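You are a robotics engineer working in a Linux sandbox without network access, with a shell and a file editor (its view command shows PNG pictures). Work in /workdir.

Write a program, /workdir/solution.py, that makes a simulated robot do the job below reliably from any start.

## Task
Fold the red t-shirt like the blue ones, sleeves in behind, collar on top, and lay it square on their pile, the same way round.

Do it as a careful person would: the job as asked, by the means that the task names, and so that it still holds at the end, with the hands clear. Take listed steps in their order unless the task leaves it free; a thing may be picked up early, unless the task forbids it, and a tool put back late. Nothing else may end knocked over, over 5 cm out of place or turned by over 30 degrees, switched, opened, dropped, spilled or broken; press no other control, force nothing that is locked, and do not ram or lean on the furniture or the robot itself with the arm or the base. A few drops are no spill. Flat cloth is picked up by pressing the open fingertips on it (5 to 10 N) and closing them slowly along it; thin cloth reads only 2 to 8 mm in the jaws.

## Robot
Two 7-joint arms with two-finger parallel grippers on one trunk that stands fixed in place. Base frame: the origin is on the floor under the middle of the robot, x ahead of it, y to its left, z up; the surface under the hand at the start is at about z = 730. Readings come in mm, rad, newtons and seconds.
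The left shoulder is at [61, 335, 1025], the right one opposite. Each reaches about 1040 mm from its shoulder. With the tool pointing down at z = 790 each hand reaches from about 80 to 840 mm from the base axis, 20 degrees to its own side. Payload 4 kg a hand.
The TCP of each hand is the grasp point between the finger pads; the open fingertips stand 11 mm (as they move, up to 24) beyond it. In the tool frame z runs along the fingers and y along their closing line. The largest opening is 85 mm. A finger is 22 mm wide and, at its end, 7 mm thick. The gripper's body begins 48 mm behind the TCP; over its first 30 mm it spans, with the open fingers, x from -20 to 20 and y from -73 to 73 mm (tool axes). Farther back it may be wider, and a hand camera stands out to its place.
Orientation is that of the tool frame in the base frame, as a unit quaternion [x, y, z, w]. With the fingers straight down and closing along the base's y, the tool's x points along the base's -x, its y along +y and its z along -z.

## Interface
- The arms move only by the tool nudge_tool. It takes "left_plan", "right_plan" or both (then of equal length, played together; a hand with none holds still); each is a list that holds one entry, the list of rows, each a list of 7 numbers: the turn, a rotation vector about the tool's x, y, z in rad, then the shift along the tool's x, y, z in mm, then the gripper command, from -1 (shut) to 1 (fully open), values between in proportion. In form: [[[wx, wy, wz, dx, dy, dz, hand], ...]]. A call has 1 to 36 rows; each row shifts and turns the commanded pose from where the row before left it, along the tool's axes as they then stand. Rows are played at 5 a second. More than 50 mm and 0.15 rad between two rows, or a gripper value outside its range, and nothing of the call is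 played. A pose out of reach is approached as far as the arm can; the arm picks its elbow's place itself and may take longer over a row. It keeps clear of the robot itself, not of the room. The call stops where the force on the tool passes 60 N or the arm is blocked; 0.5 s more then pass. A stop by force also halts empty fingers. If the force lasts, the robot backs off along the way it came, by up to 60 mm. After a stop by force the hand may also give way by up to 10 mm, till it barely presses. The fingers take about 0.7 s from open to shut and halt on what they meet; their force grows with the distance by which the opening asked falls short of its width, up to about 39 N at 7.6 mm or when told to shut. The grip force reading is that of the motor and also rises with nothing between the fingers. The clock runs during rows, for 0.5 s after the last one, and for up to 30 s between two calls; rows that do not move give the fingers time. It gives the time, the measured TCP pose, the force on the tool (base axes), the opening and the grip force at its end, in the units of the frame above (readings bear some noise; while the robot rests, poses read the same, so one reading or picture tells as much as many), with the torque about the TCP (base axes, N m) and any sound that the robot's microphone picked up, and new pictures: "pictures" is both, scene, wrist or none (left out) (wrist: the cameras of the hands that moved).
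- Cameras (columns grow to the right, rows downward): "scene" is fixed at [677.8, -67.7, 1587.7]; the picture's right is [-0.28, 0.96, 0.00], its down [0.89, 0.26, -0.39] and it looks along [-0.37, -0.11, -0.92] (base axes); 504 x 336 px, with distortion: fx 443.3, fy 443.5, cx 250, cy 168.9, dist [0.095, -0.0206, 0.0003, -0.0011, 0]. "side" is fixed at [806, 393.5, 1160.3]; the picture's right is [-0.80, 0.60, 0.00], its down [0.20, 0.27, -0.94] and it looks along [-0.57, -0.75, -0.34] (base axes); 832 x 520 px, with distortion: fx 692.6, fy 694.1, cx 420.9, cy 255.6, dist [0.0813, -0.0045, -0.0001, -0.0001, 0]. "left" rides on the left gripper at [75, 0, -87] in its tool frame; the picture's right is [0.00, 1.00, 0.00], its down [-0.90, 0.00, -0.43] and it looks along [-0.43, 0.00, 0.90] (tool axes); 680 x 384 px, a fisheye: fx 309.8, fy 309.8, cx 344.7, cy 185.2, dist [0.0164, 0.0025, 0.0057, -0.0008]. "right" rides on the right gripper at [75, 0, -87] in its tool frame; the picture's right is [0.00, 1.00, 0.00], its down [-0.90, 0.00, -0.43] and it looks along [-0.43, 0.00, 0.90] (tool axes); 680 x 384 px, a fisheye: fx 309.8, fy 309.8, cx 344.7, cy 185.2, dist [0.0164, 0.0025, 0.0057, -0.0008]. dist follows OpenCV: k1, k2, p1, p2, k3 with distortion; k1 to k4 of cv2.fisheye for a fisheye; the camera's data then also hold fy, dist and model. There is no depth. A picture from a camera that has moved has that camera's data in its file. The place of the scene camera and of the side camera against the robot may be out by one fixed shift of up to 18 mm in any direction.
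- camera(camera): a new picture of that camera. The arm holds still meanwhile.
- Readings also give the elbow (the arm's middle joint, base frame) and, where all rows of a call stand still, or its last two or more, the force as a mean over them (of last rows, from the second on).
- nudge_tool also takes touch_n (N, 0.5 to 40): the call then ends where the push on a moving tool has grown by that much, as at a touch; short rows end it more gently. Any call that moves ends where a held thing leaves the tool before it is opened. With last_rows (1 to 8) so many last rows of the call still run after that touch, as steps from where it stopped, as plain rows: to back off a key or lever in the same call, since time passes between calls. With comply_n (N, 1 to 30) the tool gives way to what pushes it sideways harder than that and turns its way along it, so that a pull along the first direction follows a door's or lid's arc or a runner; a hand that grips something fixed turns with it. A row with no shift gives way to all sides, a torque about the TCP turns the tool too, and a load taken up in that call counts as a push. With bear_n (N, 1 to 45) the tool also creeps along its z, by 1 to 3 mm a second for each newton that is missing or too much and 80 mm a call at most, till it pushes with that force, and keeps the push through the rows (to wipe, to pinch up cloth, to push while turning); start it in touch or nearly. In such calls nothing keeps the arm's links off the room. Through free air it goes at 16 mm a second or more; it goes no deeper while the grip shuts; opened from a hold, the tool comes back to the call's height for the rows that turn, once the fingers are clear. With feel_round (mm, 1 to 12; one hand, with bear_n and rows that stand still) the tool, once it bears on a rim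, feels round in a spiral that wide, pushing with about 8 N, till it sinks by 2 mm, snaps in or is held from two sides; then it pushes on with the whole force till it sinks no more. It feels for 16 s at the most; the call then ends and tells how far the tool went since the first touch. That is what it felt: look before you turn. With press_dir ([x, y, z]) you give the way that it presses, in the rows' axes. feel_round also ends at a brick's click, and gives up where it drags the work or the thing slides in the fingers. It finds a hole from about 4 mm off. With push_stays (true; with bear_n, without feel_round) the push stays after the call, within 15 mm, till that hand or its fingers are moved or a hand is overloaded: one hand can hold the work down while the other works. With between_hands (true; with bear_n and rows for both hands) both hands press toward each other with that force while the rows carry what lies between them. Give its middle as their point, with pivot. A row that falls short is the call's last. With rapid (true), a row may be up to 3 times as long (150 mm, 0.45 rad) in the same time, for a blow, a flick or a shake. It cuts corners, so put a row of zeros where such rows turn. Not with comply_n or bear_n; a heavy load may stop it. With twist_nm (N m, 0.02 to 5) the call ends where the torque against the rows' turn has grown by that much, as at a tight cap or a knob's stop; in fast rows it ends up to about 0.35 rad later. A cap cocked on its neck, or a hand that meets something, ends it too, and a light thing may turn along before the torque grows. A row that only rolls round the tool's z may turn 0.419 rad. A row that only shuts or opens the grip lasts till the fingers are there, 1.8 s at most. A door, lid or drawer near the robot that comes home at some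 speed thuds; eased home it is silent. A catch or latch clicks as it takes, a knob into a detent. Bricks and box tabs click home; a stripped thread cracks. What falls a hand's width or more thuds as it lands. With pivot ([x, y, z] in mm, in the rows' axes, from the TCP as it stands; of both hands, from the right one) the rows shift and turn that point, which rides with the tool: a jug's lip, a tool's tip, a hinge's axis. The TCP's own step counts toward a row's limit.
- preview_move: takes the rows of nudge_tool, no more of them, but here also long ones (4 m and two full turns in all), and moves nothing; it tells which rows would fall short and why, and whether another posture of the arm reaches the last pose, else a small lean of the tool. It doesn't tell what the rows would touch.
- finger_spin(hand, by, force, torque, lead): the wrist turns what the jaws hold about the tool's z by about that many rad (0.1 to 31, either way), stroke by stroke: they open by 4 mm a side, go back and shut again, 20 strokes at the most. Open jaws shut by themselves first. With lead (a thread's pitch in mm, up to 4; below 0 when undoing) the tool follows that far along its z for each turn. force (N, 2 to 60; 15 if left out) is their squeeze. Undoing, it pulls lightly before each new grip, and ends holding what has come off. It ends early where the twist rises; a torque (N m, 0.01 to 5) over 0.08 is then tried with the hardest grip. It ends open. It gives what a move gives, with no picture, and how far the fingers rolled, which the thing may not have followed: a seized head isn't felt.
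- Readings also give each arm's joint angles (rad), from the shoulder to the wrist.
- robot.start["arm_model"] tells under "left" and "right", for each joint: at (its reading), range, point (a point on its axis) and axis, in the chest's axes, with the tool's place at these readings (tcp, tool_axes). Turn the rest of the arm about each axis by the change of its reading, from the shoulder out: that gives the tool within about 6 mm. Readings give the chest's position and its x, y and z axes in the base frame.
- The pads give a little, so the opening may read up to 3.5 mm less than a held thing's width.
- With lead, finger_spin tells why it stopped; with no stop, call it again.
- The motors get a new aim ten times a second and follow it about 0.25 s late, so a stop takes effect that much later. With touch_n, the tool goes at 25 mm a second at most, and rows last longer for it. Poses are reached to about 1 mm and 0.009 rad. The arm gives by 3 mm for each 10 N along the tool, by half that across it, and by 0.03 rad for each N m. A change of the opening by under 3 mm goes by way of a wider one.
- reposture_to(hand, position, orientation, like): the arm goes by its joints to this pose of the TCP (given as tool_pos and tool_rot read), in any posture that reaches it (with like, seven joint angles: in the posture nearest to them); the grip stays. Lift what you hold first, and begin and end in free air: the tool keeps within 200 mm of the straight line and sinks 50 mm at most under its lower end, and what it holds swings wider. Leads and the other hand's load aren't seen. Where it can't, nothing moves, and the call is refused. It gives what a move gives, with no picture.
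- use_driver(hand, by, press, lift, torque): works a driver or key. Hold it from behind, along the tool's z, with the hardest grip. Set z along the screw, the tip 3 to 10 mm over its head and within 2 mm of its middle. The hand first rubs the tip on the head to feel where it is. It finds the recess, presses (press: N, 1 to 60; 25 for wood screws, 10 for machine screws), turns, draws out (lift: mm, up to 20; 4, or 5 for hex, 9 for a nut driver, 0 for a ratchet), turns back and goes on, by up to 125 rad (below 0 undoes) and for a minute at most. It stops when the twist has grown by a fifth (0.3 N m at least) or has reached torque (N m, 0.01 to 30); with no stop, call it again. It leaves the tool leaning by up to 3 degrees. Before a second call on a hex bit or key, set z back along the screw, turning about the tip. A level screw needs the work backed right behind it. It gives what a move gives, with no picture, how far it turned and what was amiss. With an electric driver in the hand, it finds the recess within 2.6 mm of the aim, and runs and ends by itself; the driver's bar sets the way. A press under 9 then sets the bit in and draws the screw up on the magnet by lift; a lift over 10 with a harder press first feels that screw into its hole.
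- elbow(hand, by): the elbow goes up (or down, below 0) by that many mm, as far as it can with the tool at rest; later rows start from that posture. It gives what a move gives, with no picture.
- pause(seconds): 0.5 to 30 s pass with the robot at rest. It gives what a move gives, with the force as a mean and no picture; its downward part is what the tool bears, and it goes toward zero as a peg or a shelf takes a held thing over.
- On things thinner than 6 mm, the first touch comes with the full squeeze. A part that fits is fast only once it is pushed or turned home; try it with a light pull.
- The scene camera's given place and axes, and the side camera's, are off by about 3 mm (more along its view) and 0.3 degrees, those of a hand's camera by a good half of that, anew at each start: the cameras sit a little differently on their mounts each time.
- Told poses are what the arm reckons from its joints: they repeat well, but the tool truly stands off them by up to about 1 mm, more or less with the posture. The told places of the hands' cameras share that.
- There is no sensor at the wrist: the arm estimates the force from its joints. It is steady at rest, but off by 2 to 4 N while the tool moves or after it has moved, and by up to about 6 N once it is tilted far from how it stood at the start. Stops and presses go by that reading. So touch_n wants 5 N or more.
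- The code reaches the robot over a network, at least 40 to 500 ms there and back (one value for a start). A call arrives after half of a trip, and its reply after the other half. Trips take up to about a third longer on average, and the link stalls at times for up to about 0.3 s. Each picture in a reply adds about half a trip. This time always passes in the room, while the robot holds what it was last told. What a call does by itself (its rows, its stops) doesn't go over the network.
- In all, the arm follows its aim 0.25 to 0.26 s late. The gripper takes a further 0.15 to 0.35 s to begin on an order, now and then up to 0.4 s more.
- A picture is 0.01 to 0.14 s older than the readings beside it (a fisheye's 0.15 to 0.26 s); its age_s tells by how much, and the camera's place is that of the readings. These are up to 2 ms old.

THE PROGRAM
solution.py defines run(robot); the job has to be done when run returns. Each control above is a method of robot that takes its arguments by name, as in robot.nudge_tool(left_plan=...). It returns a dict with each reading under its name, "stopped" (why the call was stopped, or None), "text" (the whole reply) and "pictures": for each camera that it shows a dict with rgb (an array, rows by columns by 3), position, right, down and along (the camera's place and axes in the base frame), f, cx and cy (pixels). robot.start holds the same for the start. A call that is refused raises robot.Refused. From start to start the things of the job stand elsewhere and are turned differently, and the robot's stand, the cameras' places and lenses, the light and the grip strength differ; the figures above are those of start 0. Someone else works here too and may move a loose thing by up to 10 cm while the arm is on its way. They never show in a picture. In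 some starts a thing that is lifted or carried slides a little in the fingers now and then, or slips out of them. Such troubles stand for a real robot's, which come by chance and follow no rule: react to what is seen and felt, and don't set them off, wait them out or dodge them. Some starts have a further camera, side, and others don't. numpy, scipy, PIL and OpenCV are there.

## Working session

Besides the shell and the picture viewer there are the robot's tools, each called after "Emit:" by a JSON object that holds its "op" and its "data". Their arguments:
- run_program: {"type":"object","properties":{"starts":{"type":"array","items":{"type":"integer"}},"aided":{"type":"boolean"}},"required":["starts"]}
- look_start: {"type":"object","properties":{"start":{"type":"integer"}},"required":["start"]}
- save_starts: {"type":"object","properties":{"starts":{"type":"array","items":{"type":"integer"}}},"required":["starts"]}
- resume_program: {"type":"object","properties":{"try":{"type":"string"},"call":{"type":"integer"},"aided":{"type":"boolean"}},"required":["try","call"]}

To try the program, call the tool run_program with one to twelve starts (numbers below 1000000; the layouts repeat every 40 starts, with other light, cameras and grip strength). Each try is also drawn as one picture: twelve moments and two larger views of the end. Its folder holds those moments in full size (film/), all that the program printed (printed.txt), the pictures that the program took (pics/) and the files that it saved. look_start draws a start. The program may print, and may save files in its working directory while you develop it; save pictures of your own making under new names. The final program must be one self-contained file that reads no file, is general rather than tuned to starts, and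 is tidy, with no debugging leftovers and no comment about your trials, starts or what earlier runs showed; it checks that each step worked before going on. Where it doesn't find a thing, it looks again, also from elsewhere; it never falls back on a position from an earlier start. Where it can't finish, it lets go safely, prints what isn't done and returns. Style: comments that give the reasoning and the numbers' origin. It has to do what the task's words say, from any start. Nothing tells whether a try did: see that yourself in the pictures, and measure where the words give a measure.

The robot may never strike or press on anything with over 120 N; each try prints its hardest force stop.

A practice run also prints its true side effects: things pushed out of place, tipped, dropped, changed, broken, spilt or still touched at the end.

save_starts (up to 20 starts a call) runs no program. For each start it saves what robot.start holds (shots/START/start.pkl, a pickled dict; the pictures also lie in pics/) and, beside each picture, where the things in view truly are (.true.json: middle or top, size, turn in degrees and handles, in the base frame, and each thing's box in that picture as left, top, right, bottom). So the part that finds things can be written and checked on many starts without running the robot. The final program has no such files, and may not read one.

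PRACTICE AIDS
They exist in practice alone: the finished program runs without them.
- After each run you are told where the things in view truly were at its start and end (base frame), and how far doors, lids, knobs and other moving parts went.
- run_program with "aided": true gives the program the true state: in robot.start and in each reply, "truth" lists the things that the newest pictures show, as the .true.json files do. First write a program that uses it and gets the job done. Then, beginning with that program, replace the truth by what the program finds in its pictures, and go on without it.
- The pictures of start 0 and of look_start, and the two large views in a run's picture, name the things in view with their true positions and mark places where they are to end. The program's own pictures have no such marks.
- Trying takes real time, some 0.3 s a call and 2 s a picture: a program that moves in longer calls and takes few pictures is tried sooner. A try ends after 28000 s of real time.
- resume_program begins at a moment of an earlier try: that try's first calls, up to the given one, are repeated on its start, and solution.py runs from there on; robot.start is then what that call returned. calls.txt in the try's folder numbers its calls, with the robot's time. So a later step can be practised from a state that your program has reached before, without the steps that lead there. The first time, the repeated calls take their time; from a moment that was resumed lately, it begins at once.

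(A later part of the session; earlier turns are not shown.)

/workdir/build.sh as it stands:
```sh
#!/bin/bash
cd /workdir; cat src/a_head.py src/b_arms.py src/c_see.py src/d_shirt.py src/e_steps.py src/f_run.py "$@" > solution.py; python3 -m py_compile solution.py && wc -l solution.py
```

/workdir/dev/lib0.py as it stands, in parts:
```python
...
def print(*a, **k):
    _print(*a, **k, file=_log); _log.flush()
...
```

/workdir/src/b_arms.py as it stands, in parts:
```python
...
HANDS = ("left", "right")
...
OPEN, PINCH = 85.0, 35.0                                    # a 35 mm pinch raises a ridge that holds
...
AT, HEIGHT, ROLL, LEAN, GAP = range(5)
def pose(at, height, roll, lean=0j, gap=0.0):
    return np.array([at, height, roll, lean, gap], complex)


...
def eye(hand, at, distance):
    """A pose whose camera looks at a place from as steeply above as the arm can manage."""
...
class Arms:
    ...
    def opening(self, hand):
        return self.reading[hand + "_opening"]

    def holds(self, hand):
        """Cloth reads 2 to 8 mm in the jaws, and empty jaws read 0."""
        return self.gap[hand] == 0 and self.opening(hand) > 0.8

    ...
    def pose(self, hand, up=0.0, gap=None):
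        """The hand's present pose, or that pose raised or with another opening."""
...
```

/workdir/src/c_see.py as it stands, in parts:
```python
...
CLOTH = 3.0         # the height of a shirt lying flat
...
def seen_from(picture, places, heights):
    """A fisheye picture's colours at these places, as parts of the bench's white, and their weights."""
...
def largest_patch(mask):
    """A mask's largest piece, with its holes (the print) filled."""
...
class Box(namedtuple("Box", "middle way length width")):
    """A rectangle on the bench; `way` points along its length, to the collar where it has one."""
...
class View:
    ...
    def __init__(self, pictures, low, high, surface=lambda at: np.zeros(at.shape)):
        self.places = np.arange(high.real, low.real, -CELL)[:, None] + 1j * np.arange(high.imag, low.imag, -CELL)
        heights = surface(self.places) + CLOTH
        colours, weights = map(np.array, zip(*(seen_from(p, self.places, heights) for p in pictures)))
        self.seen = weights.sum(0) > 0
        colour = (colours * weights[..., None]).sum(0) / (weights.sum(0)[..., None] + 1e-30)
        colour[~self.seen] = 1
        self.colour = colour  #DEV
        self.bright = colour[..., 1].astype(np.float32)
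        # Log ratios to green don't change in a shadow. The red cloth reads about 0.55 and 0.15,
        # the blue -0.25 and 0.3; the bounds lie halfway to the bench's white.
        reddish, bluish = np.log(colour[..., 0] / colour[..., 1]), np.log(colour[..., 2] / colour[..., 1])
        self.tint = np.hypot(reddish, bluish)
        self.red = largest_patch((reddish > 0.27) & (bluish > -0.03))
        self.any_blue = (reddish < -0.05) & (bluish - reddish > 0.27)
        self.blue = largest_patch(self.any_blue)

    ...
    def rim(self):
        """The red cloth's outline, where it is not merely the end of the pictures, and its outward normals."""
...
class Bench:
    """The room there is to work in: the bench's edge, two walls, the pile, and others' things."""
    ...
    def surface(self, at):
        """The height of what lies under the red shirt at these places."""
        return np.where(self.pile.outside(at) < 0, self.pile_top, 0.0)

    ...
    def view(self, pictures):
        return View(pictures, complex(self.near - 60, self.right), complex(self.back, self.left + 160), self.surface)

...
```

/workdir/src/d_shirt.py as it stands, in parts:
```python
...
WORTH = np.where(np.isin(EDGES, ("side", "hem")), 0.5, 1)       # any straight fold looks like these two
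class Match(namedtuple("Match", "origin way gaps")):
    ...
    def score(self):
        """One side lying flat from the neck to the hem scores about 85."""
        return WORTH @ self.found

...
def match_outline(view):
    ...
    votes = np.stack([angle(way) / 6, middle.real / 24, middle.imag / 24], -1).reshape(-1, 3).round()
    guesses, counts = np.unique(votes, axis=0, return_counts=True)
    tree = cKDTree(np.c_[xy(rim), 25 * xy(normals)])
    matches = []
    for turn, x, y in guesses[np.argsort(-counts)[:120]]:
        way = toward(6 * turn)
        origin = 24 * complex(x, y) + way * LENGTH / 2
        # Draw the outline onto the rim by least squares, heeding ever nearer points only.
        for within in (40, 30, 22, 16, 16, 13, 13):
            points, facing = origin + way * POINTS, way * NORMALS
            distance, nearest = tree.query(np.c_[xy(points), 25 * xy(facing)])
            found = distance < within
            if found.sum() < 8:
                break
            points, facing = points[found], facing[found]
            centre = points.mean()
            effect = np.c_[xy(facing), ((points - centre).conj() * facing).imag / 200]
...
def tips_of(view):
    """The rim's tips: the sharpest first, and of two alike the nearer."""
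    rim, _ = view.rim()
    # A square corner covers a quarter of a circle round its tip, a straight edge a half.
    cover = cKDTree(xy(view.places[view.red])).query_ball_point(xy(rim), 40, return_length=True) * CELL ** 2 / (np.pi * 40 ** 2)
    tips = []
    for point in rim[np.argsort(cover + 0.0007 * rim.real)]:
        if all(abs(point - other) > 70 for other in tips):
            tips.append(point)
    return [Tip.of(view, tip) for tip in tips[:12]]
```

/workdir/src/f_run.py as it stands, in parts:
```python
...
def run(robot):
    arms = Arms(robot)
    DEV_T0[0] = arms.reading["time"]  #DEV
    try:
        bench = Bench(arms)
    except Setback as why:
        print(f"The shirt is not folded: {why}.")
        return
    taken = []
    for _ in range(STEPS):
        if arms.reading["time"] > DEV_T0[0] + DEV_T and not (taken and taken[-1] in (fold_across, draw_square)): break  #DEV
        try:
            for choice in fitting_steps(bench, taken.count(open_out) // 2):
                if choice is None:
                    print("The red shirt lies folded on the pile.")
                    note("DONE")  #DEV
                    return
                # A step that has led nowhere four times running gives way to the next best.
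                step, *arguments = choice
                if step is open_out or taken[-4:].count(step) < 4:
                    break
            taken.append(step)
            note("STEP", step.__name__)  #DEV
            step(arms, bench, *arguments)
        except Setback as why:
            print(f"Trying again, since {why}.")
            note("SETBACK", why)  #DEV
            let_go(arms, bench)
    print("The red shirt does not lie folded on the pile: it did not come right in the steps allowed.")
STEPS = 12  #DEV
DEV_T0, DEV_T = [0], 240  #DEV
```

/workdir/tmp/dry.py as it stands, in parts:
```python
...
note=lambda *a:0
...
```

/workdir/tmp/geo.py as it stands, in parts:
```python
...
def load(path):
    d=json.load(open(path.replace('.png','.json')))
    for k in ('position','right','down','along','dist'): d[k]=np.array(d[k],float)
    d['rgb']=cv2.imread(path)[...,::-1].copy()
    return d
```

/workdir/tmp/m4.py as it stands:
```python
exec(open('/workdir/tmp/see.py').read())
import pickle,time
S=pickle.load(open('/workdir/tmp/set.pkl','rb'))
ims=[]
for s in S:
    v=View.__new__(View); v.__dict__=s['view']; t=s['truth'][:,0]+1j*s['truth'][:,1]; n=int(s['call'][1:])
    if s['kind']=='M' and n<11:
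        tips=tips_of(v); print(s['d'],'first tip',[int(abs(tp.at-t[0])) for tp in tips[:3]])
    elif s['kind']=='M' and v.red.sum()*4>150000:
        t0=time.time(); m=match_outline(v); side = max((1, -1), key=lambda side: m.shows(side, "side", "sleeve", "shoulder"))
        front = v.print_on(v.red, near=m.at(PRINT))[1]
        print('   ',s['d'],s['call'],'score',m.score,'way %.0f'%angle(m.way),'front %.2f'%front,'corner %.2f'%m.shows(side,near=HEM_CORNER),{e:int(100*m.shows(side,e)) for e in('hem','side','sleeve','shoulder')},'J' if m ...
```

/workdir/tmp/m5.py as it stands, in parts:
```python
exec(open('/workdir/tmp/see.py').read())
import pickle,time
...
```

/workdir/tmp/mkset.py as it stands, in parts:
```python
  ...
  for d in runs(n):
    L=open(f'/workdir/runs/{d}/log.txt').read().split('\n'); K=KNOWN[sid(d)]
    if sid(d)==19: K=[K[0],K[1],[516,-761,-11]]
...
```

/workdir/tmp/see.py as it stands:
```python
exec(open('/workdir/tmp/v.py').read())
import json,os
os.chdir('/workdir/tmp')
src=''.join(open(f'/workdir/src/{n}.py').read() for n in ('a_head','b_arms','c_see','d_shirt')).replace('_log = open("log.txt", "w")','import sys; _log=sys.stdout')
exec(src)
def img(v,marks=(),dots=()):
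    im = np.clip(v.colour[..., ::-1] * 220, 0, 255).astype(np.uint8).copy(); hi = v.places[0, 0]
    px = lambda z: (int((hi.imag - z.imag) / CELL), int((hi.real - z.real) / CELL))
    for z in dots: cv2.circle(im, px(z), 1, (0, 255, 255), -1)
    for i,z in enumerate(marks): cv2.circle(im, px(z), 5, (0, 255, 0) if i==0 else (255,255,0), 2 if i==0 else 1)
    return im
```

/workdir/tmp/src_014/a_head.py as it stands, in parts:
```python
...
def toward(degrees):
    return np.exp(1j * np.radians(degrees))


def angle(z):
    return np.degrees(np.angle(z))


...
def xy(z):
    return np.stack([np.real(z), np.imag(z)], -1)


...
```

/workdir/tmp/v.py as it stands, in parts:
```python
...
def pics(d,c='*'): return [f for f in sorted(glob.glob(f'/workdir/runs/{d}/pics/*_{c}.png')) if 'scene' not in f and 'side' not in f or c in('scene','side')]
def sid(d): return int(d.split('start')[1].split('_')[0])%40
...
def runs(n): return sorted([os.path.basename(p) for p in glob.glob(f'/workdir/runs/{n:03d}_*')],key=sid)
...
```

View /workdir/tmp/a.png

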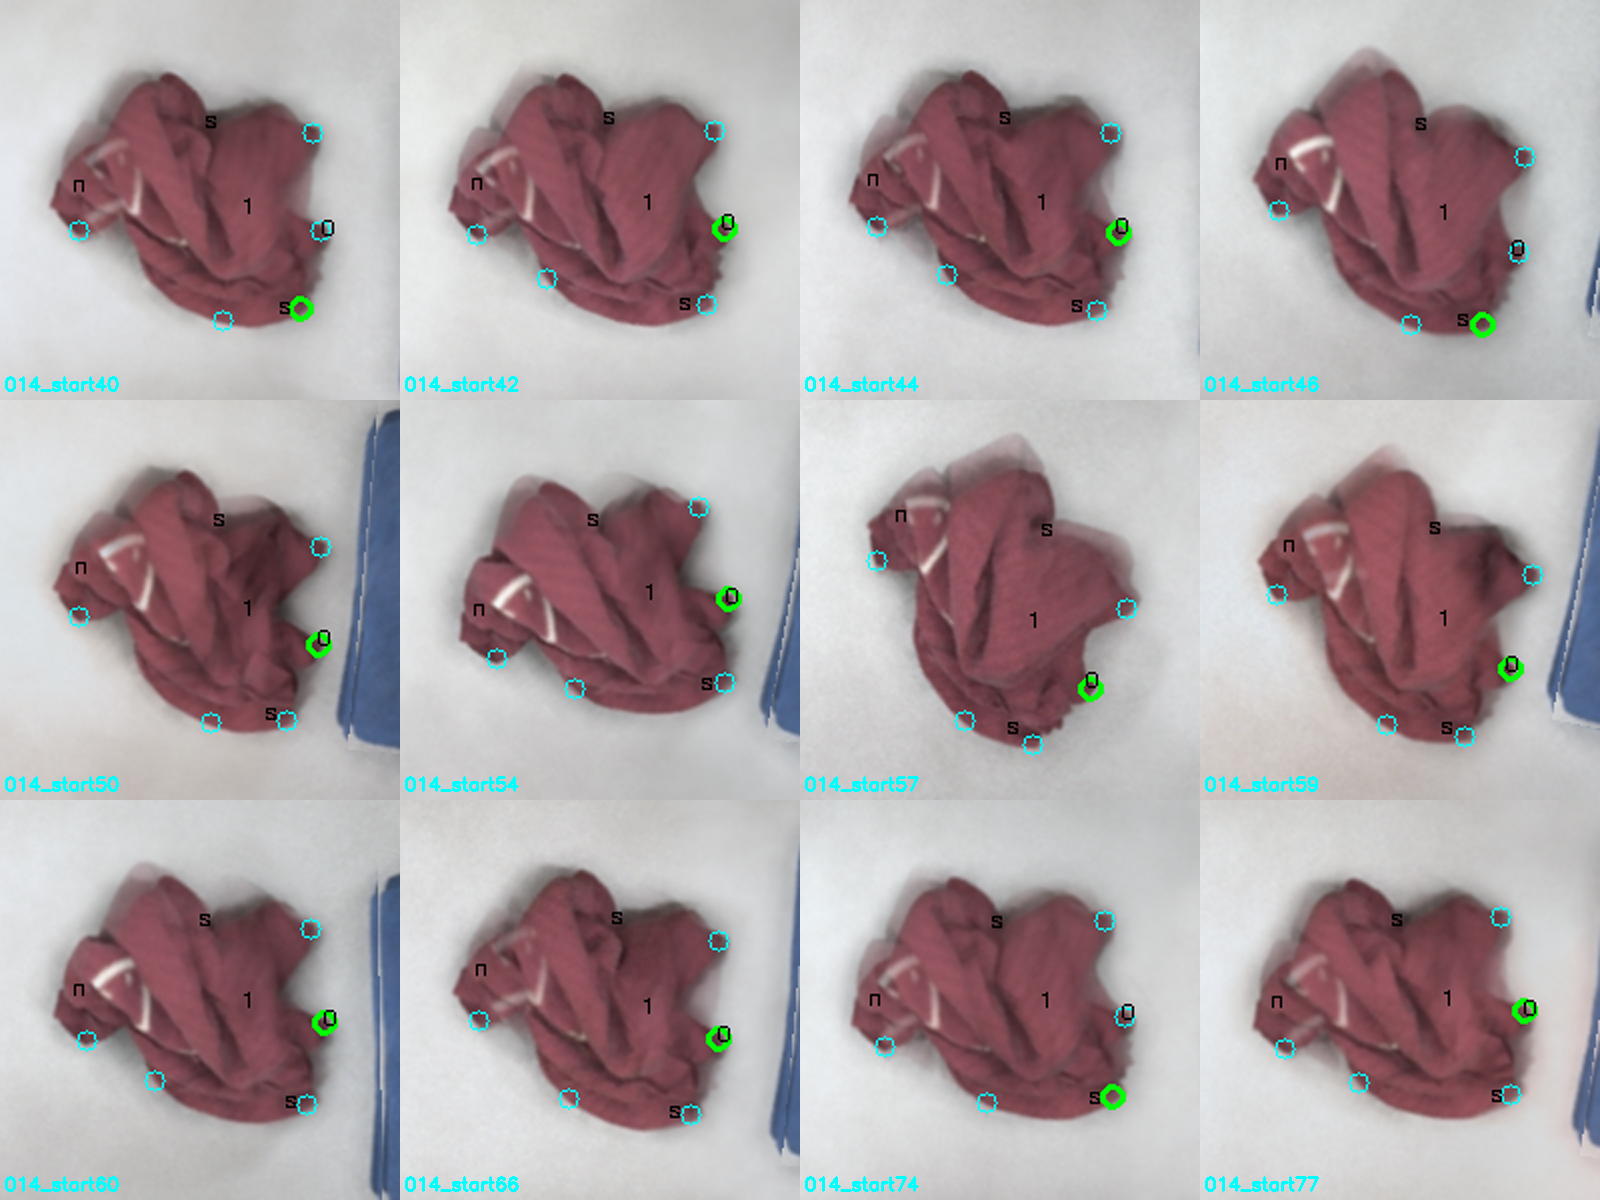

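```bash
cd /workdir && cat > tmp/m6.py <<'EOF'
exec(open('/workdir/tmp/see.py').read())
import re,ast
ims=[]
for n in (13,14):
  for d in runs(n):
    L=open(f'/workdir/runs/{d}/log.txt').read().split('\n'); K=KNOWN[sid(d)]
    if sid(d)==19: K=[K[0],K[1],[516,-761,-11]]
    B=Bench.__new__(Bench); B.near=K[1][0]-135.; B.back=B.near+700; B.left=K[1][1]-8.; B.right=K[1][1]-1005.
    B.pile=Box(complex(*K[2][:2]),toward(K[2][2]),365.,280.); B.pile_top=33.
    nums=sorted({os.path.basename(f)[:3] for f in pics(d)})[1:]; k=-1
    for l in L:
        if 'truth' in l: k+=1; c=np.array(ast.literal_eval(l[l.index('[['):l.index(']]')+2]))
        if l.startswith('MATCH'): break
    P=[load(f) for j in (k-1,k) for f in sorted(glob.glob(f'/workdir/runs/{d}/pics/{nums[j]}_*.png'))]
    v=B.view(P); t=c[:,0]+1j*c[:,1]
    col,w=map(np.array,zip(*(seen_from(p,v.places,B.surface(v.places)+CLOTH) for p in P)))
    ok=w>0.02*w.max(0)
    red=(np.log(col[...,0]/col[...,1])>0.27)|~ok
    v.red=largest_patch(v.red&red.all(0))
    tips=tips_of(v)[:5]; cc=v.places[v.red].mean(); tr=cKDTree(xy(v.places[v.red]))
    cov=lambda z,r: tr.query_ball_point(xy(z),r,return_length=True)*4/(np.pi*r*r)
    print(d,' | '.join(f"{'*' if abs(tp.at-t[0])<15 else ' '}{cov(tp.at,20):.2f} {cov(tp.at,40):.2f} x{(tp.at-cc).real:4.0f} y{(tp.at-cc).imag:4.0f}" for tp in tips[:4]), 'off %.0f'%abs(tips[0].at-t[0]), 'in %.0f'%angle(tips[0].inward))
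EOF
python3 tmp/m6.py
```

```text
013_start0 *0.33 0.27 x -28 y-122 |  0.40 0.36 x-107 y -96 |  0.44 0.33 x -28 y 124 |  0.34 0.29 x  70 y-112 off 6 in 109
013_start4 *0.35 0.28 x -30 y-118 |  0.41 0.37 x-109 y -92 |  0.43 0.33 x -26 y 124 |  0.35 0.29 x  68 y-112 off 2 in 110
013_start6 *0.35 0.29 x -44 y-112 |  0.42 0.37 x-121 y -76 |  0.35 0.32 x  -9 y 120 |  0.36 0.29 x  50 y-121 off 5 in 102
013_start7 *0.37 0.28 x -82 y -92 |  0.40 0.37 x-140 y -32 |  0.36 0.30 x   8 y-133 |  0.41 0.34 x  72 y 133 off 3 in 77
013_start8 *0.34 0.28 x -88 y -89 |  0.39 0.36 x-143 y -27 |  0.33 0.28 x  -1 y-132 |  0.43 0.36 x  39 y 117 off 2 in 79
013_start10 *0.36 0.28 x -37 y-111 |  0.40 0.37 x-115 y -78 |  0.34 0.29 x  59 y-115 |  0.40 0.34 x  15 y 145 off 1 in 106
013_start14 *0.35 0.28 x   1 y-122 |  0.40 0.37 x -83 y-116 |  0.39 0.34 x -33 y 145 |  0.36 0.30 x  93 y -92 off 4 in 120
013_start17 *0.37 0.29 x -86 y -88 |  0.39 0.35 x-141 y -27 |  0.35 0.29 x   0 y-132 |  0.43 0.36 x  41 y 119 off 3 in 77
013_start19 *0.34 0.28 x -61 y-104 |  0.40 0.36 x-130 y -56 |  0.35 0.27 x  45 y 141 |  0.35 0.29 x  33 y-127 off 8 in 91
013_start20 *0.33 0.27 x -18 y-122 |  0.39 0.36 x -99 y-103 |  0.40 0.35 x  -7 y 150 |  0.34 0.29 x  79 y-107 off 6 in 115
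013_start26 *0.33 0.27 x -37 y-117 |  0.41 0.37 x-115 y -85 |  0.34 0.29 x  61 y-118 |  0.44 0.35 x -17 y 125 off 4 in 103
013_start34 *0.39 0.30 x -14 y-124 |  0.40 0.36 x -93 y-112 |  0.41 0.35 x -43 y 119 |  0.35 0.29 x  84 y-102 off 3 in 112
014_start40 *0.35 0.28 x -28 y-121 |  0.41 0.37 x-106 y -97 |  0.34 0.29 x  70 y-111 |  0.42 0.36 x -28 y 122 off 2 in 103
014_start42  0.25 0.26 x -32 y 125 | *0.38 0.30 x -26 y-121 |  0.41 0.37 x-102 y-102 |  0.36 0.30 x  72 y-111 off 242 in 1
014_start44 *0.34 0.28 x -30 y-118 |  0.29 0.28 x -24 y 122 |  0.42 0.37 x-106 y -93 |  0.34 0.28 x  68 y-111 off 4 in 106
014_start46 *0.34 0.28 x -46 y-116 |  0.40 0.36 x-123 y -76 |  0.34 0.28 x  48 y-123 |  0.42 0.36 x  -7 y 124 off 8 in 102
014_start50 *0.34 0.27 x -40 y-116 |  0.41 0.37 x-119 y -81 |  0.34 0.29 x  58 y-120 |  0.43 0.37 x -13 y 123 off 2 in 103
014_start54 *0.35 0.28 x   1 y-126 |  0.42 0.36 x -58 y 108 |  0.42 0.38 x -81 y-120 |  0.36 0.30 x  93 y -96 off 4 in 120
014_start57 *0.39 0.33 x -86 y -89 |  0.38 0.37 x-140 y -32 |  0.34 0.29 x   4 y-128 |  0.41 0.33 x  44 y 120 off 7 in 69
014_start59 *0.35 0.28 x -65 y-108 |  0.41 0.37 x-132 y -59 |  0.32 0.28 x  31 y-131 |  0.42 0.36 x  10 y 125 off 4 in 86
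014_start60 *0.32 0.26 x -21 y-124 |  0.41 0.37 x -99 y-105 |  0.41 0.36 x -37 y 114 |  0.34 0.30 x  75 y-110 off 2 in 109
014_start66 *0.34 0.27 x -36 y-117 |  0.43 0.38 x-114 y -83 |  0.34 0.29 x  62 y-117 |  0.39 0.35 x -19 y 123 off 2 in 101
014_start74 *0.32 0.26 x -15 y-126 |  0.42 0.37 x -99 y-108 |  0.42 0.36 x -44 y 116 |  0.33 0.28 x  82 y-104 off 4 in 114
014_start77 *0.34 0.28 x  -8 y-124 |  0.40 0.37 x -90 y-112 |  0.41 0.36 x -47 y 113 |  0.33 0.28 x  86 y-101 off 5 in 114/workdir/tmp/m6.py:18: RuntimeWarning: invalid value encountered in divide
  red=(np.log(col[...,0]/col[...,1])>0.27)|~ok
```

```bash
cd /workdir && python3 - <<'EOF'
def sub(f,a,b):
    s=open(f).read(); assert s.count(a)==1,(f,a,s.count(a)); open(f,'w').write(s.replace(a,b))
C='src/c_see.py'
sub(C,'''        self.red = largest_patch((reddish > 0.27) & (bluish > -0.03))
''','''        # A raised fold shows at another place in each picture, so only what is red in all good ones counts.
        agreed = np.all((colours[..., 0] > np.exp(0.27) * colours[..., 1]) | (weights <= 0.02 * weights.max(0)), axis=0)
        self.red = largest_patch(agreed & (reddish > 0.27) & (bluish > -0.03))
''')
sub('src/d_shirt.py','cover + 0.0007 * rim.real','cover + 0.0007 * rim.real + 0.0003 * rim.imag')
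sub('src/d_shirt.py','and of two alike the nearer."""','and of two alike the one nearer the right hand."""')
EOF
./build.sh; python3 tmp/mkset.py 13 14 >/dev/null; python3 tmp/m4.py | grep -E "first|J" | cut -c1-150
```

```text
1050 solution.py
013_start0 first tip [6, 81, 98]
    013_start0 #25 score 111.0 way 86 front 0.99 corner 0.68 {'hem': 100, 'side': 82, 'sleeve': 100, 'shoulder': 100} J 0.4s
013_start4 first tip [2, 83, 98]
013_start6 first tip [4, 80, 98]
013_start7 first tip [3, 82, 98]
013_start8 first tip [1, 96, 83]
013_start10 first tip [1, 83, 97]
013_start14 first tip [4, 82, 97]
013_start17 first tip [2, 81, 97]
013_start19 first tip [7, 81, 96]
013_start20 first tip [6, 80, 98]
    013_start20 #25 score 123.0 way 90 front 1.00 corner 1.00 {'hem': 100, 'side': 100, 'sleeve': 100, 'shoulder': 100} J 0.4s
013_start26 first tip [3, 83, 98]
013_start34 first tip [3, 81, 97]
    013_start34 #26 score 113.5 way 95 front 1.00 corner 1.00 {'hem': 100, 'side': 100, 'sleeve': 100, 'shoulder': 100} J 0.4s
014_start40 first tip [2, 79, 100]
014_start42 first tip [3, 76, 242]
    014_start42 #25 score 100.0 way 89 front 0.72 corner 1.00 {'hem': 100, 'side': 100, 'sleeve': 100, 'shoulder': 100} J 0.4s
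014_start44 first tip [3, 78, 236]
    014_start44 #25 score 112.0 way 87 front 0.63 corner 1.00 {'hem': 100, 'side': 100, 'sleeve': 100, 'shoulder': 100} J 0.4s
014_start46 first tip [7, 79, 98]
014_start50 first tip [1, 84, 99]
    014_start50 #27 score 102.5 way 85 front 1.00 corner 1.00 {'hem': 100, 'side': 100, 'sleeve': 100, 'shoulder': 76} J 0.4s
014_start54 first tip [4, 80, 97]
    014_start54 #29 score 88.0 way 86 front 0.89 corner 0.71 {'hem': 73, 'side': 100, 'sleeve': 100, 'shoulder': 88} J 0.4s
014_start57 first tip [6, 95, 78]
014_start59 first tip [4, 81, 99]
014_start60 first tip [2, 79, 96]
    014_start60 #26 score 100.5 way 87 front 1.00 corner 1.00 {'hem': 100, 'side': 100, 'sleeve': 100, 'shoulder': 82} J 0.4s
014_start66 first tip [2, 79, 100]
014_start74 first tip [4, 80, 99]
    014_start74 #25 score 98.5 way 86 front 0.75 corner 0.96 {'hem': 96, 'side': 100, 'sleeve': 100, 'shoulder': 100} J 0.4s
014_start77 first tip [4, 77, 101]
```

```bash
cd /workdir && python3 tmp/m4.py | grep "start19"; grep -n -A12 "#21 " runs/014_start57/log.txt | cut -c1-200; sed -n 20,26p runs/014_start57/calls.txt | cut -c1-200; for s in 42 44 50 60 74; do sed -n 23,28p runs/014_start$s/calls.txt | cut -c1-60 | tr '\n' '|'; echo; done
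```

```text
013_start19 first tip [7, 81, 96]
    013_start19 #25 score 105.0 way 96 front 0.98 corner 0.32 {'hem': 83, 'side': 28, 'sleeve': 100, 'shoulder': 100}  0.5s
38:  #21 nudge t=86.2 real=1223 L(847,142,626) r-14 l62 o2.7 F1 sw9 R(848,-407,630) r-5 l60 o3.3 F3 sw14
39-  #22 nudge t=92.7 real=1328 L(363,26,33) r-45 l0 o2.7 F1 sw41 R(366,-403,48) r-13 l1 o3.3 F2 sw20
40-  #23 nudge t=93.8 real=1384 L(363,26,34) r-45 l0 o4.5 F4 sw41 R(366,-403,48) r-13 l0 o32.1 F2 sw21
41-     > stops so far: 1, the hardest at 60 N
42-     > stopped in row 1 (left hand): the force on the tool passed its limit at 60 N (the readings are from after the stop); the commanded pose is now the measured one
43-SETBACK a move was stopped: stopped in row 1 (left hand): the force on the tool passed its limit at 60 N (the readings are from after the stop); the commanded pose is now the measured one
44-  #24 nudge t=95.8 real=1446 L(362,26,200) r-45 l2 o25.2 F2 sw37 R(366,-403,200) r-13 l0 o84.9 F4 sw10
45-     > stops so far: 1, the hardest at 60 N
46-  #25 nudge t=100.6 real=1564 L(382,-64,390) r-53 l14 o29.1 F4 sw31 R(368,-568,392) r-37 l19 o84.9 F2 sw3
47-     > stops so far: 1, the hardest at 60 N
48-     truth [[325, -414, 732], [725, -402, 732], [550, 137, 735], [351, -62, 979], [338, 1, 930]] 0.5 1131.0
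49-  #26 nudge t=103.7 real=1636 L(680,-39,387) r-34 l25 o33.3 F8 sw20 R(675,-577,393) r-21 l19 o84.9 F3 sw6
50-     > stops so far: 1, the hardest at 60 N
20 81.1 s nudge_tool
21 86.2 s nudge_tool
22 92.7 s nudge_tool
23 93.8 s nudge_tool
24 95.8 s nudge_tool
25 100.6 s nudge_tool
26 103.7 s nudge_tool
23 101.7 s nudge_tool|24 104.0 s nudge_tool|25 107.0 s nudge_tool|26 112.5 s nudge_tool|27 116.3 s nudge_tool|28 121.7 s nudge_tool|
23 100.0 s nudge_tool|24 102.4 s nudge_tool|25 105.5 s nudge_tool|26 110.6 s nudge_tool|27 114.9 s nudge_tool|28 120.3 s nudge_tool|
23 96.2 s nudge_tool|24 98.2 s nudge_tool|25 100.4 s nudge_tool|26 103.2 s reposture_to|27 105.8 s nudge_tool|28 109.0 s nudge_tool|
23 98.6 s nudge_tool|24 100.3 s nudge_tool|25 102.7 s nudge_tool|26 105.8 s nudge_tool|27 109.7 s nudge_tool|28 114.0 s nudge_tool|
23 94.7 s nudge_tool|24 97.2 s nudge_tool|25 99.8 s nudge_tool|26 104.2 s nudge_tool|27 111.3 s nudge_tool|28 116.0 s nudge_tool|
```

```bash
cd /workdir && python3 - <<'EOF'
def sub(f,a,b):
    s=open(f).read(); assert s.count(a)==1,(f,a,s.count(a)); open(f,'w').write(s.replace(a,b))
sub('src/d_shirt.py','return WORTH @ self.found','return WORTH @ np.clip((26 - self.gaps) / 18, 0, 1)')
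sub('src/f_run.py','''    try:
        bench = Bench(arms)''','''    if arms.holds("left") and abs(DEV_T0[0] - 92.7) < 0.2: return jam(arms)  #DEV
    try:
        bench = Bench(arms)''')
open('dev/jam.py','w').write('''
def jam(arms):
    def t(f,*a,**k):
        try: f(*a,**k)
        except Setback as w: note("SETBACK",w)
    L="left"
    t(arms.release,*HANDS)
    t(arms.move,{"right":arms.pose("right",160,OPEN)})
    t(arms.move,{L:arms.pose(L,0,0)},settle=3)
    t(arms.move,{L:arms.pose(L,150,10)},settle=2)
    t(arms.look,{"right":eye("right",arms.pose(L)[AT],330)})
    for k in range(3):
        p=arms.pose(L,0,(10,18,26)[k])
        t(arms.play,[L],[[p+pose(0,h,0)] for h in (100,100,0,0,100,100,0,0,0)],rapid=True)
        t(arms.move,{L:arms.pose(L,0,OPEN)},settle=2,pictures="both")
        if arms.opening(L)>80: note("FREE",k); return
        t(arms.move,{L:arms.pose(L,0,0)},settle=2)
    t(arms.move,{L:arms.pose(L,500,20)},settle=3,pictures="both")
    t(arms.move,{L:arms.pose(L,0,OPEN)},settle=2,pictures="both")
''')
EOF
sed -i 's/^DEV_T0, DEV_T = \[0\], 240/DEV_T0, DEV_T = [0], 75/' src/f_run.py; ./build.sh dev/jam.py; python3 tmp/m4.py | grep -E "score" | cut -c1-150; python3 tmp/dry.py 2>&1 | tail -15
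```

```text
1070 solution.py
    013_start0 #25 score 116.171810827982 way 86 front 0.99 corner 0.68 {'hem': 100, 'side': 82, 'sleeve': 100, 'shoulder': 100} J 0.6s
    013_start0 #33 score 79.07977638363438 way -151 front 0.00 corner 0.96 {'hem': 100, 'side': 98, 'sleeve': 47, 'shoulder': 100}  0.4s
    013_start4 #37 score 66.50989703090971 way 132 front 0.00 corner 0.00 {'hem': 0, 'side': 6, 'sleeve': 100, 'shoulder': 100}  0.4s
    013_start4 #54 score 96.16186174833214 way 94 front 0.00 corner 0.25 {'hem': 0, 'side': 86, 'sleeve': 100, 'shoulder': 100}  0.5s
    013_start6 #34 score 67.02024575441341 way -109 front 0.00 corner 0.00 {'hem': 0, 'side': 30, 'sleeve': 100, 'shoulder': 100}  0.4s
    013_start7 #23 score 100.54953380413164 way 142 front 0.96 corner 0.21 {'hem': 0, 'side': 84, 'sleeve': 100, 'shoulder': 100}  0.4s
    013_start7 #27 score 100.28115873246223 way 142 front 0.97 corner 0.21 {'hem': 0, 'side': 84, 'sleeve': 100, 'shoulder': 100}  0.4s
    013_start7 #31 score 100.7598952223535 way 142 front 0.97 corner 0.21 {'hem': 0, 'side': 84, 'sleeve': 100, 'shoulder': 100}  0.4s
    013_start8 #45 score 73.74813647471525 way 94 front 0.00 corner 1.00 {'hem': 100, 'side': 100, 'sleeve': 0, 'shoulder': 0}  0.4s
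    013_start10 #25 score 95.17961062492003 way 83 front 0.95 corner 0.00 {'hem': 46, 'side': 57, 'sleeve': 100, 'shoulder': 100}  0.5s
    013_start10 #56 score 111.03441833910452 way 91 front 0.68 corner 0.39 {'hem': 50, 'side': 66, 'sleeve': 100, 'shoulder': 100}  0.5s
    013_start14 #29 score 67.50647669189216 way 11 front 0.00 corner 1.00 {'hem': 100, 'side': 100, 'sleeve': 0, 'shoulder': 0}  0.4s
    013_start17 #22 score 87.02158975731581 way 97 front 0.00 corner 0.18 {'hem': 0, 'side': 82, 'sleeve': 100, 'shoulder': 100}  0.4s
    013_start19 #25 score 110.7980163178951 way 96 front 0.98 corner 0.32 {'hem': 83, 'side': 28, 'sleeve': 100, 'shoulder': 100}  0.5s
    013_start20 #25 score 125.35347836084026 way 90 front 1.00 corner 1.00 {'hem': 100, 'side': 100, 'sleeve': 100, 'shoulder': 100} J 0.5s
    013_start20 #32 score 113.96942919637202 way 90 front 1.00 corner 0.21 {'hem': 73, 'side': 57, 'sleeve': 100, 'shoulder': 100}  0.5s
    013_start26 #25 score 95.59543869011587 way 83 front 1.00 corner 0.14 {'hem': 13, 'side': 76, 'sleeve': 100, 'shoulder': 100}  0.4s
    013_start26 #32 score 60.84487730718409 way -53 front 0.11 corner 0.00 {'hem': 0, 'side': 16, 'sleeve': 100, 'shoulder': 100}  0.4s
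    013_start26 #50 score 92.30369737385375 way 86 front 1.00 corner 0.14 {'hem': 50, 'side': 52, 'sleeve': 100, 'shoulder': 100}  0.4s
    013_start34 #26 score 120.9115701654018 way 95 front 1.00 corner 1.00 {'hem': 100, 'side': 100, 'sleeve': 100, 'shoulder': 100} J 0.5s
    014_start40 #23 score 89.65806369330714 way 134 front 1.00 corner 0.00 {'hem': 0, 'side': 54, 'sleeve': 100, 'shoulder': 100}  0.4s
    014_start40 #38 score 66.2859761170168 way -128 front 0.00 corner 0.11 {'hem': 16, 'side': 42, 'sleeve': 100, 'shoulder': 100}  0.4s
    014_start40 #52 score 107.25489008348582 way -131 front 0.55 corner 0.00 {'hem': 0, 'side': 0, 'sleeve': 100, 'shoulder': 100}  0.5s
    014_start42 #25 score 108.17556341434235 way 89 front 0.72 corner 1.00 {'hem': 100, 'side': 100, 'sleeve': 100, 'shoulder': 100} J 0.5s
    014_start42 #32 score 80.2126422036767 way 123 front 0.01 corner 0.00 {'hem': 0, 'side': 0, 'sleeve': 100, 'shoulder': 100}  0.4s
    014_start42 #47 score 71.9314863621525 way -86 front 0.05 corner 0.00 {'hem': 0, 'side': 24, 'sleeve': 100, 'shoulder': 100}  0.4s
    014_start44 #25 score 116.30764256866993 way 87 front 0.63 corner 1.00 {'hem': 100, 'side': 100, 'sleeve': 100, 'shoulder': 100} J 0.4s
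    014_start44 #32 score 85.03042419916608 way 124 front 0.14 corner 0.00 {'hem': 0, 'side': 0, 'sleeve': 100, 'shoulder': 100}  0.4s
    014_start46 #52 score 71.30367387435714 way 81 front 0.00 corner 0.29 {'hem': 0, 'side': 50, 'sleeve': 100, 'shoulder': 100}  0.4s
    014_start50 #27 score 107.7244667395026 way 86 front 1.00 corner 1.00 {'hem': 100, 'side': 100, 'sleeve': 100, 'shoulder': 100} J 0.5s
    014_start50 #34 score 81.94174196632557 way 86 front 0.00 corner 0.54 {'hem': 6, 'side': 98, 'sleeve': 78, 'shoulder': 100}  0.4s
    014_start50 #41 score 73.3021343420795 way 98 front 0.00 corner 1.00 {'hem': 93, 'side': 94, 'sleeve': 56, 'shoulder': 100}  0.4s
    014_start54 #22 score 102.5550661793228 way 131 front 0.51 corner 0.68 {'hem': 20, 'side': 70, 'sleeve': 100, 'shoulder': 100}  0.4s
    014_start54 #29 score 96.62029547156848 way 87 front 0.89 corner 0.64 {'hem': 70, 'side': 98, 'sleeve': 100, 'shoulder': 100} J 0.5s
    014_start54 #36 score 64.89632968637768 way 24 front 0.09 corner 0.00 {'hem': 0, 'side': 38, 'sleeve': 100, 'shoulder': 100}  0.4s
    014_start59 #40 score 108.93915104184931 way -116 front 0.00 corner 0.00 {'hem': 0, 'side': 24, 'sleeve': 100, 'shoulder': 100}  0.4s
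    014_start60 #26 score 106.78057903363948 way 87 front 1.00 corner 1.00 {'hem': 100, 'side': 100, 'sleeve': 100, 'shoulder': 94} J 0.4s
    014_start60 #33 score 105.09646776859285 way 92 front 0.00 corner 1.00 {'hem': 63, 'side': 100, 'sleeve': 100, 'shoulder': 100}  0.4s
    014_start60 #40 score 63.663035485532305 way -58 front 0.00 corner 0.00 {'hem': 0, 'side': 20, 'sleeve': 100, 'shoulder': 100}  0.4s
    014_start60 #54 score 61.94418558646761 way 57 front 0.27 corner 0.39 {'hem': 0, 'side': 57, 'sleeve': 100, 'shoulder': 64}  0.4s
    014_start66 #39 score 85.43879880720567 way -144 front 0.00 corner 0.00 {'hem': 0, 'side': 38, 'sleeve': 100, 'shoulder': 100}  0.4s
    014_start66 #53 score 92.79079307270005 way -137 front 0.81 corner 0.07 {'hem': 16, 'side': 60, 'sleeve': 100, 'shoulder': 100}  0.4s
    014_start74 #25 score 106.12636365530736 way 86 front 0.75 corner 0.96 {'hem': 96, 'side': 100, 'sleeve': 100, 'shoulder': 100} J 0.4s
    014_start74 #32 score 99.43295987632766 way 87 front 0.00 corner 0.43 {'hem': 20, 'side': 96, 'sleeve': 91, 'shoulder': 100}  0.4s
    014_start74 #39 score 46.29655829813778 way 91 front 0.98 corner 0.86 {'hem': 86, 'side': 100, 'sleeve': 0, 'shoulder': 0}  0.4s
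    014_start74 #56 score 79.03796240071742 way 89 front 0.26 corner 0.36 {'hem': 0, 'side': 92, 'sleeve': 100, 'shoulder': 88}  0.4s
    014_start77 #25 score 90.49977347817335 way 93 front 0.89 corner 0.32 {'hem': 83, 'side': 44, 'sleeve': 100, 'shoulder': 100}  0.5s
    014_start77 #32 score 116.15745804599945 way 89 front 0.00 corner 1.00 {'hem': 100, 'side': 100, 'sleeve': 100, 'shoulder': 100}  0.4s
    014_start77 #39 score 71.61248635434353 way 28 front 0.00 corner 0.00 {'hem': 0, 'side': 28, 'sleeve': 100, 'shoulder': 100}  0.4s
    014_start77 #56 score 100.11340396487252 way 86 front 0.00 corner 1.00 {'hem': 100, 'side': 100, 'sleeve': 100, 'shoulder': 100}  0.4s
    for i in ids: t=go(i)
                    ~~^^^
  File "/workdir/tmp/dry.py", line 80, in go
    stage('open',lambda:open_out(A,B,spot('right',complex(*KNOWN[i][0])-40-120j,B,toward(i*37))))
    ~~~~~^^^^^^^^^^^^^^^^^^^^^^^^^^^^^^^^^^^^^^^^^^^^^^^^^^^^^^^^^^^^^^^^^^^^^^^^^^^^^^^^^^^^^^^^
  File "/workdir/tmp/dry.py", line 63, in stage
    try: f(); e=''
         ~^^
  File "/workdir/tmp/dry.py", line 80, in <lambda>
    stage('open',lambda:open_out(A,B,spot('right',complex(*KNOWN[i][0])-40-120j,B,toward(i*37))))
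                        ~~~~~~~~^^^^^^^^^^^^^^^^^^^^^^^^^^^^^^^^^^^^^^^^^^^^^^^^^^^^^^^^^^^^^^^^
  File "<string>", line 778, in open_out
  File "<string>", line 652, in match_outline
  File "<string>", line 422, in print_on
AttributeError: 'View' object has no attribute 'bright'
```

```bash
cd /workdir && sed -i 's/for within in (40, 30, 22, 16, 16, 13, 13):/for within in (40, 40, 30, 30, 24, 24, 24):/' src/d_shirt.py && python3 tmp/m4.py | grep -E "score" | awk '$8>0.2' | cut -c1-150; cat tmp/dry.py
```

```text
    013_start0 #25 score 115.80809409660299 way 87 front 0.99 corner 0.82 {'hem': 100, 'side': 90, 'sleeve': 100, 'shoulder': 100} J 0.5s
    013_start7 #23 score 101.45181634792094 way 142 front 0.96 corner 0.21 {'hem': 0, 'side': 84, 'sleeve': 100, 'shoulder': 100}  0.4s
    013_start7 #27 score 101.20902981392378 way 142 front 0.97 corner 0.21 {'hem': 0, 'side': 84, 'sleeve': 100, 'shoulder': 100}  0.4s
    013_start7 #31 score 101.6097291254025 way 142 front 0.97 corner 0.21 {'hem': 0, 'side': 84, 'sleeve': 100, 'shoulder': 100}  0.4s
    013_start10 #25 score 94.85208902502401 way 83 front 0.89 corner 0.00 {'hem': 50, 'side': 57, 'sleeve': 100, 'shoulder': 100}  0.4s
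    013_start10 #56 score 111.15480120063913 way 92 front 0.64 corner 0.39 {'hem': 53, 'side': 72, 'sleeve': 100, 'shoulder': 100}  0.5s
    013_start19 #25 score 112.85215908090038 way 96 front 0.98 corner 0.32 {'hem': 83, 'side': 32, 'sleeve': 100, 'shoulder': 100}  0.5s
    013_start20 #25 score 125.65551457555898 way 90 front 1.00 corner 1.00 {'hem': 100, 'side': 100, 'sleeve': 100, 'shoulder': 100} J 0.5s
    013_start20 #32 score 112.68741662907604 way 89 front 1.00 corner 0.25 {'hem': 76, 'side': 66, 'sleeve': 100, 'shoulder': 100}  0.5s
    013_start26 #25 score 97.78874135525601 way 84 front 1.00 corner 0.11 {'hem': 3, 'side': 74, 'sleeve': 100, 'shoulder': 100}  0.4s
    013_start26 #50 score 93.75662069751654 way 86 front 1.00 corner 0.14 {'hem': 50, 'side': 56, 'sleeve': 100, 'shoulder': 100}  0.4s
    013_start34 #26 score 122.34355647904049 way 95 front 1.00 corner 1.00 {'hem': 100, 'side': 100, 'sleeve': 100, 'shoulder': 100} J 0.5s
    014_start40 #23 score 90.00585745395169 way 134 front 1.00 corner 0.00 {'hem': 0, 'side': 60, 'sleeve': 100, 'shoulder': 100}  0.4s
    014_start40 #52 score 101.18598562072219 way -141 front 1.00 corner 0.25 {'hem': 0, 'side': 86, 'sleeve': 100, 'shoulder': 100}  0.4s
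    014_start42 #25 score 110.14957573171527 way 90 front 0.72 corner 1.00 {'hem': 100, 'side': 100, 'sleeve': 100, 'shoulder': 100} J 0.5s
    014_start44 #25 score 117.2271773950781 way 87 front 0.63 corner 1.00 {'hem': 100, 'side': 100, 'sleeve': 100, 'shoulder': 100} J 0.5s
    014_start50 #27 score 108.58723175978578 way 86 front 1.00 corner 1.00 {'hem': 100, 'side': 100, 'sleeve': 100, 'shoulder': 88} J 0.4s
    014_start54 #22 score 102.6558130870186 way 131 front 0.51 corner 0.68 {'hem': 20, 'side': 72, 'sleeve': 100, 'shoulder': 100} J 0.4s
    014_start54 #29 score 97.65361310368347 way 87 front 0.89 corner 0.68 {'hem': 73, 'side': 98, 'sleeve': 100, 'shoulder': 100} J 0.5s
    014_start60 #26 score 106.68019907924682 way 87 front 1.00 corner 1.00 {'hem': 100, 'side': 100, 'sleeve': 100, 'shoulder': 94} J 0.5s
    014_start60 #54 score 61.62327753617738 way 57 front 0.34 corner 0.36 {'hem': 0, 'side': 90, 'sleeve': 100, 'shoulder': 70}  0.4s
    014_start66 #53 score 93.7408822475084 way -137 front 0.81 corner 0.14 {'hem': 20, 'side': 64, 'sleeve': 100, 'shoulder': 100}  0.4s
    014_start74 #25 score 107.85187043732103 way 87 front 0.75 corner 0.93 {'hem': 96, 'side': 98, 'sleeve': 100, 'shoulder': 100} J 0.5s
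    014_start74 #39 score 47.46629842533536 way 92 front 1.00 corner 0.96 {'hem': 96, 'side': 100, 'sleeve': 0, 'shoulder': 0}  0.4s
    014_start74 #56 score 80.19426071288618 way 89 front 0.26 corner 0.36 {'hem': 0, 'side': 92, 'sleeve': 100, 'shoulder': 82}  0.4s
    014_start77 #25 score 90.52766502974926 way 93 front 0.89 corner 0.36 {'hem': 86, 'side': 48, 'sleeve': 100, 'shoulder': 94}  0.5s
import os,sys,pickle,numpy as np,cv2
os.chdir('/workdir/tmp')
exec(open('/workdir/dev/known.py').read())
exec(open('/workdir/solution.py').read())
note=lambda *a:0
Arms.info=lambda s,t:0
View.keep=lambda *a,**k:0
def seg(a,b,n=7): return a+(b-a)*np.linspace(0,1,n)[:,None]
class Mock:
    class Refused(Exception): pass
    def __init__(s,i,B):
        s.start=pickle.load(open(f'/workdir/shots/{i}/start.pkl','rb')); s.r=dict(s.start); s.B=B; s.reset()
    def reset(s): s.m=dict(arm=999,wall=999,key=999,table=999,far=0,near=999,t=0,roll=0,lean=0,front=999)
    def body(s,h,p,R):
        tip=p+22*R[:,2]; sh=np.append(xy(SHOULDER[h]),1025)
        lean=np.degrees(np.arccos(np.clip(-R[2,2],-1,1)))*unit(complex(*R[:2,2]))
        e,w,f=arm_shape(h,complex(*tip[:2]),tip[2]-730,np.asarray(lean))
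        s.m['far']=max(s.m['far'],np.linalg.norm(w)); s.m['front']=min(s.m['front'],(complex(*w[:2])/outward(h,complex(*tip[:2]))).real); s.m['lean']=max(s.m['lean'],abs(lean))
        pts=np.vstack([seg(sh,sh+e),seg(sh+e,sh+w),seg(sh+w,p-100*R[:,2]),[p+R@[75,0,-87],p+R@[0,55,-65],p+R@[0,-55,-65],tip]])
        rad=np.r_[[60]*7,[50]*7,[45]*7,25,20,20,5]
        return pts,rad,sh+e
    def check(s,P):
        b={h:s.body(h,*P[h]) for h in HANDS}
        d=np.linalg.norm(b['left'][0][:,None]-b['right'][0],axis=-1)-b['left'][1][:,None]-b['right'][1]
        s.m['arm']=min(s.m['arm'],d.min())
        for pts,rad,_ in b.values():
            s.m['wall']=min(s.m['wall'],(pts[:,1]-rad-s.B.right).min(),(s.B.back-pts[:,0]-rad).min())
            s.m['table']=min(s.m['table'],(pts[:-1,2]-rad[:-1]-730-s.B.surface(pts[:-1,0]+1j*pts[:-1,1])).min())
            k=np.array([s.B.near+135,s.B.left+8,790]); s.m['key']=min(s.m['key'],(np.linalg.norm(pts-k,axis=1)-rad-30).min())
        return b
    def reposture_to(s,hand,position,orientation,like):
        s.r=dict(s.r); s.r[hand+'_tool_pos']=position; s.r[hand+'_tool_rot']=orientation; return s.r
    def nudge_tool(s,**k):
        r=dict(s.r); P={h:(np.array(r[h+'_tool_pos']),Rotation.from_quat(r[h+'_tool_rot']).as_matrix()) for h in HANDS}
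        hs=[h for h in HANDS if h+'_plan' in k]; n=len(k[hs[0]+'_plan'][0]); assert 1<=n<=36
        for i in range(n):
            for h in hs:
                w=k[h+'_plan'][0][i]; p,R=P[h]
                assert np.linalg.norm(w[:3])<=.15 and np.linalg.norm(w[3:6])<=50 and abs(w[6])<=1,w
                if np.linalg.norm(w[:3])>0.1489: s.m['roll']+=1
                P[h]=(p+R@w[3:6],R@Rotation.from_rotvec(w[:3]).as_matrix()); r[h+'_opening']=max(4,(w[6]+1)*42.5)
            b=s.check(P)
        for h in HANDS:
            r[h+'_tool_pos']=(P[h][0]-[0,0,12*('bear_n' in k and h in hs)]).tolist(); r[h+'_tool_rot']=Rotation.from_matrix(P[h][1]).as_quat().tolist(); r[h+'_elbow']=b[h][2].tolist()
        s.m['t']+=n*.2+.6+2*('bear_n' in k); r['pictures']={h:None for h in HANDS}; s.r=r; return r
def fake(B,poly):
    v=View.__new__(View); lo,hi=complex(B.near-60,B.right),complex(B.back,B.left+160)
    v.places=np.arange(hi.real,lo.real,-CELL)[:,None]+1j*np.arange(hi.imag,lo.imag,-CELL)
    m=np.zeros(v.places.shape,'u1'); cv2.fillPoly(m,[np.int32([[(hi.imag-z.imag)/2,(hi.real-z.real)/2] for z in poly])],1); v.red=m>0; v.seen=np.ones_like(v.red)
    return v
SH=np.array([p for _,p in OUTLINE]); SH=np.r_[SH,SH.conj()[::-1]]
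def layout(i):
    K=KNOWN[i]; B=Bench.__new__(Bench); B.near=K[1][0]-135.; B.back=B.near+700; B.left=K[1][1]-8.; B.right=K[1][1]-1005.
    B.pile=Box(complex(*K[2][:2]),toward(K[2][2]),360.,277.); B.pile_top=31.
    k=complex(*K[1]); B.things=np.array([k-8j,k-65+35j,k+150+35j,k+200+50j,k+350+70j,k+450+70j])
    B.follow_pile=lambda *a:0; B.pile_view=lambda *a:0; B.find_things=lambda *a:0
    return B
def go(i):
    B=layout(i); R=Mock(i,B); A=Arms(R); B.arms=A; A.floor=B.floor; out=[]
    for h in HANDS: A.stand_upright(h,eye(h,740+1j*SHOULDER[h].imag,590))
    def stage(name,f):
        R.reset()
        try: f(); e=''
        except Setback as w:
            e=str(w); let_go(A,B)
        m=R.m; bad=e or m['arm']<25 or m['wall']<20 or m['key']<40 or m['table']<15 or m['far']>722 or m['front']<40 or m['roll']
        out.append(m['t'])
        if bad or '-v' in sys.argv: print(i,KNOWN[i][1],name,e,{k:round(float(v)) for k,v in m.items() if k!='near'})
    def survey():
        B.view=lambda p:None; B.survey()
    stage('survey',survey)
    views=[]
    def view(p):
        r=A.pose('right')[AT]
        if not views: v=fake(B,[r+500j,r+300j+80,r,r+300j-80])
        else:
            way=toward(90+50-90-0)*1j; way=toward(140); o=r+100-way*(HEM_CORNER); v=fake(B,o+way*SH)
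        views.append(v); return v
    B.view=view
    stage('open',lambda:open_out(A,B,spot('right',complex(*KNOWN[i][0])-40-120j,B,toward(i*37))))
    stage('survey',survey)
    M=Match(complex(B.near+272,B.left-65+95),1j,np.ones(len(POINTS),bool))
    stage('turn',lambda:turn_over(A,B,M.at(M.shoulder_hold(-1),-1),M.at(HEM_CORNER+18-18j,-1),557))
    stage('survey',survey)
    stage('J',lambda:fold_lengthwise(A,B,M,-1))
    stage('survey',survey)
    mid,way=place_for_strip(B,-1,280); S=Box(mid,way,675.,280.)
    if '-s' in sys.argv: print(i,KNOWN[i][1],np.round(mid-complex(B.near,B.left)),round(angle(way)))
    stage('cross',lambda:fold_across(A,B,fake(B,S.corners()[[0,1,3,2]]),S))
    stage('survey',survey)
    stage('draw',lambda:draw_square(A,B,B.pile._replace(middle=B.pile.middle+60j)))
    return out
if __name__=='__main__':
    ids=[int(a) for a in sys.argv[1:] if a[0]!='-'] or range(40)
    for i in ids: t=go(i)
    print(np.round(t))
```

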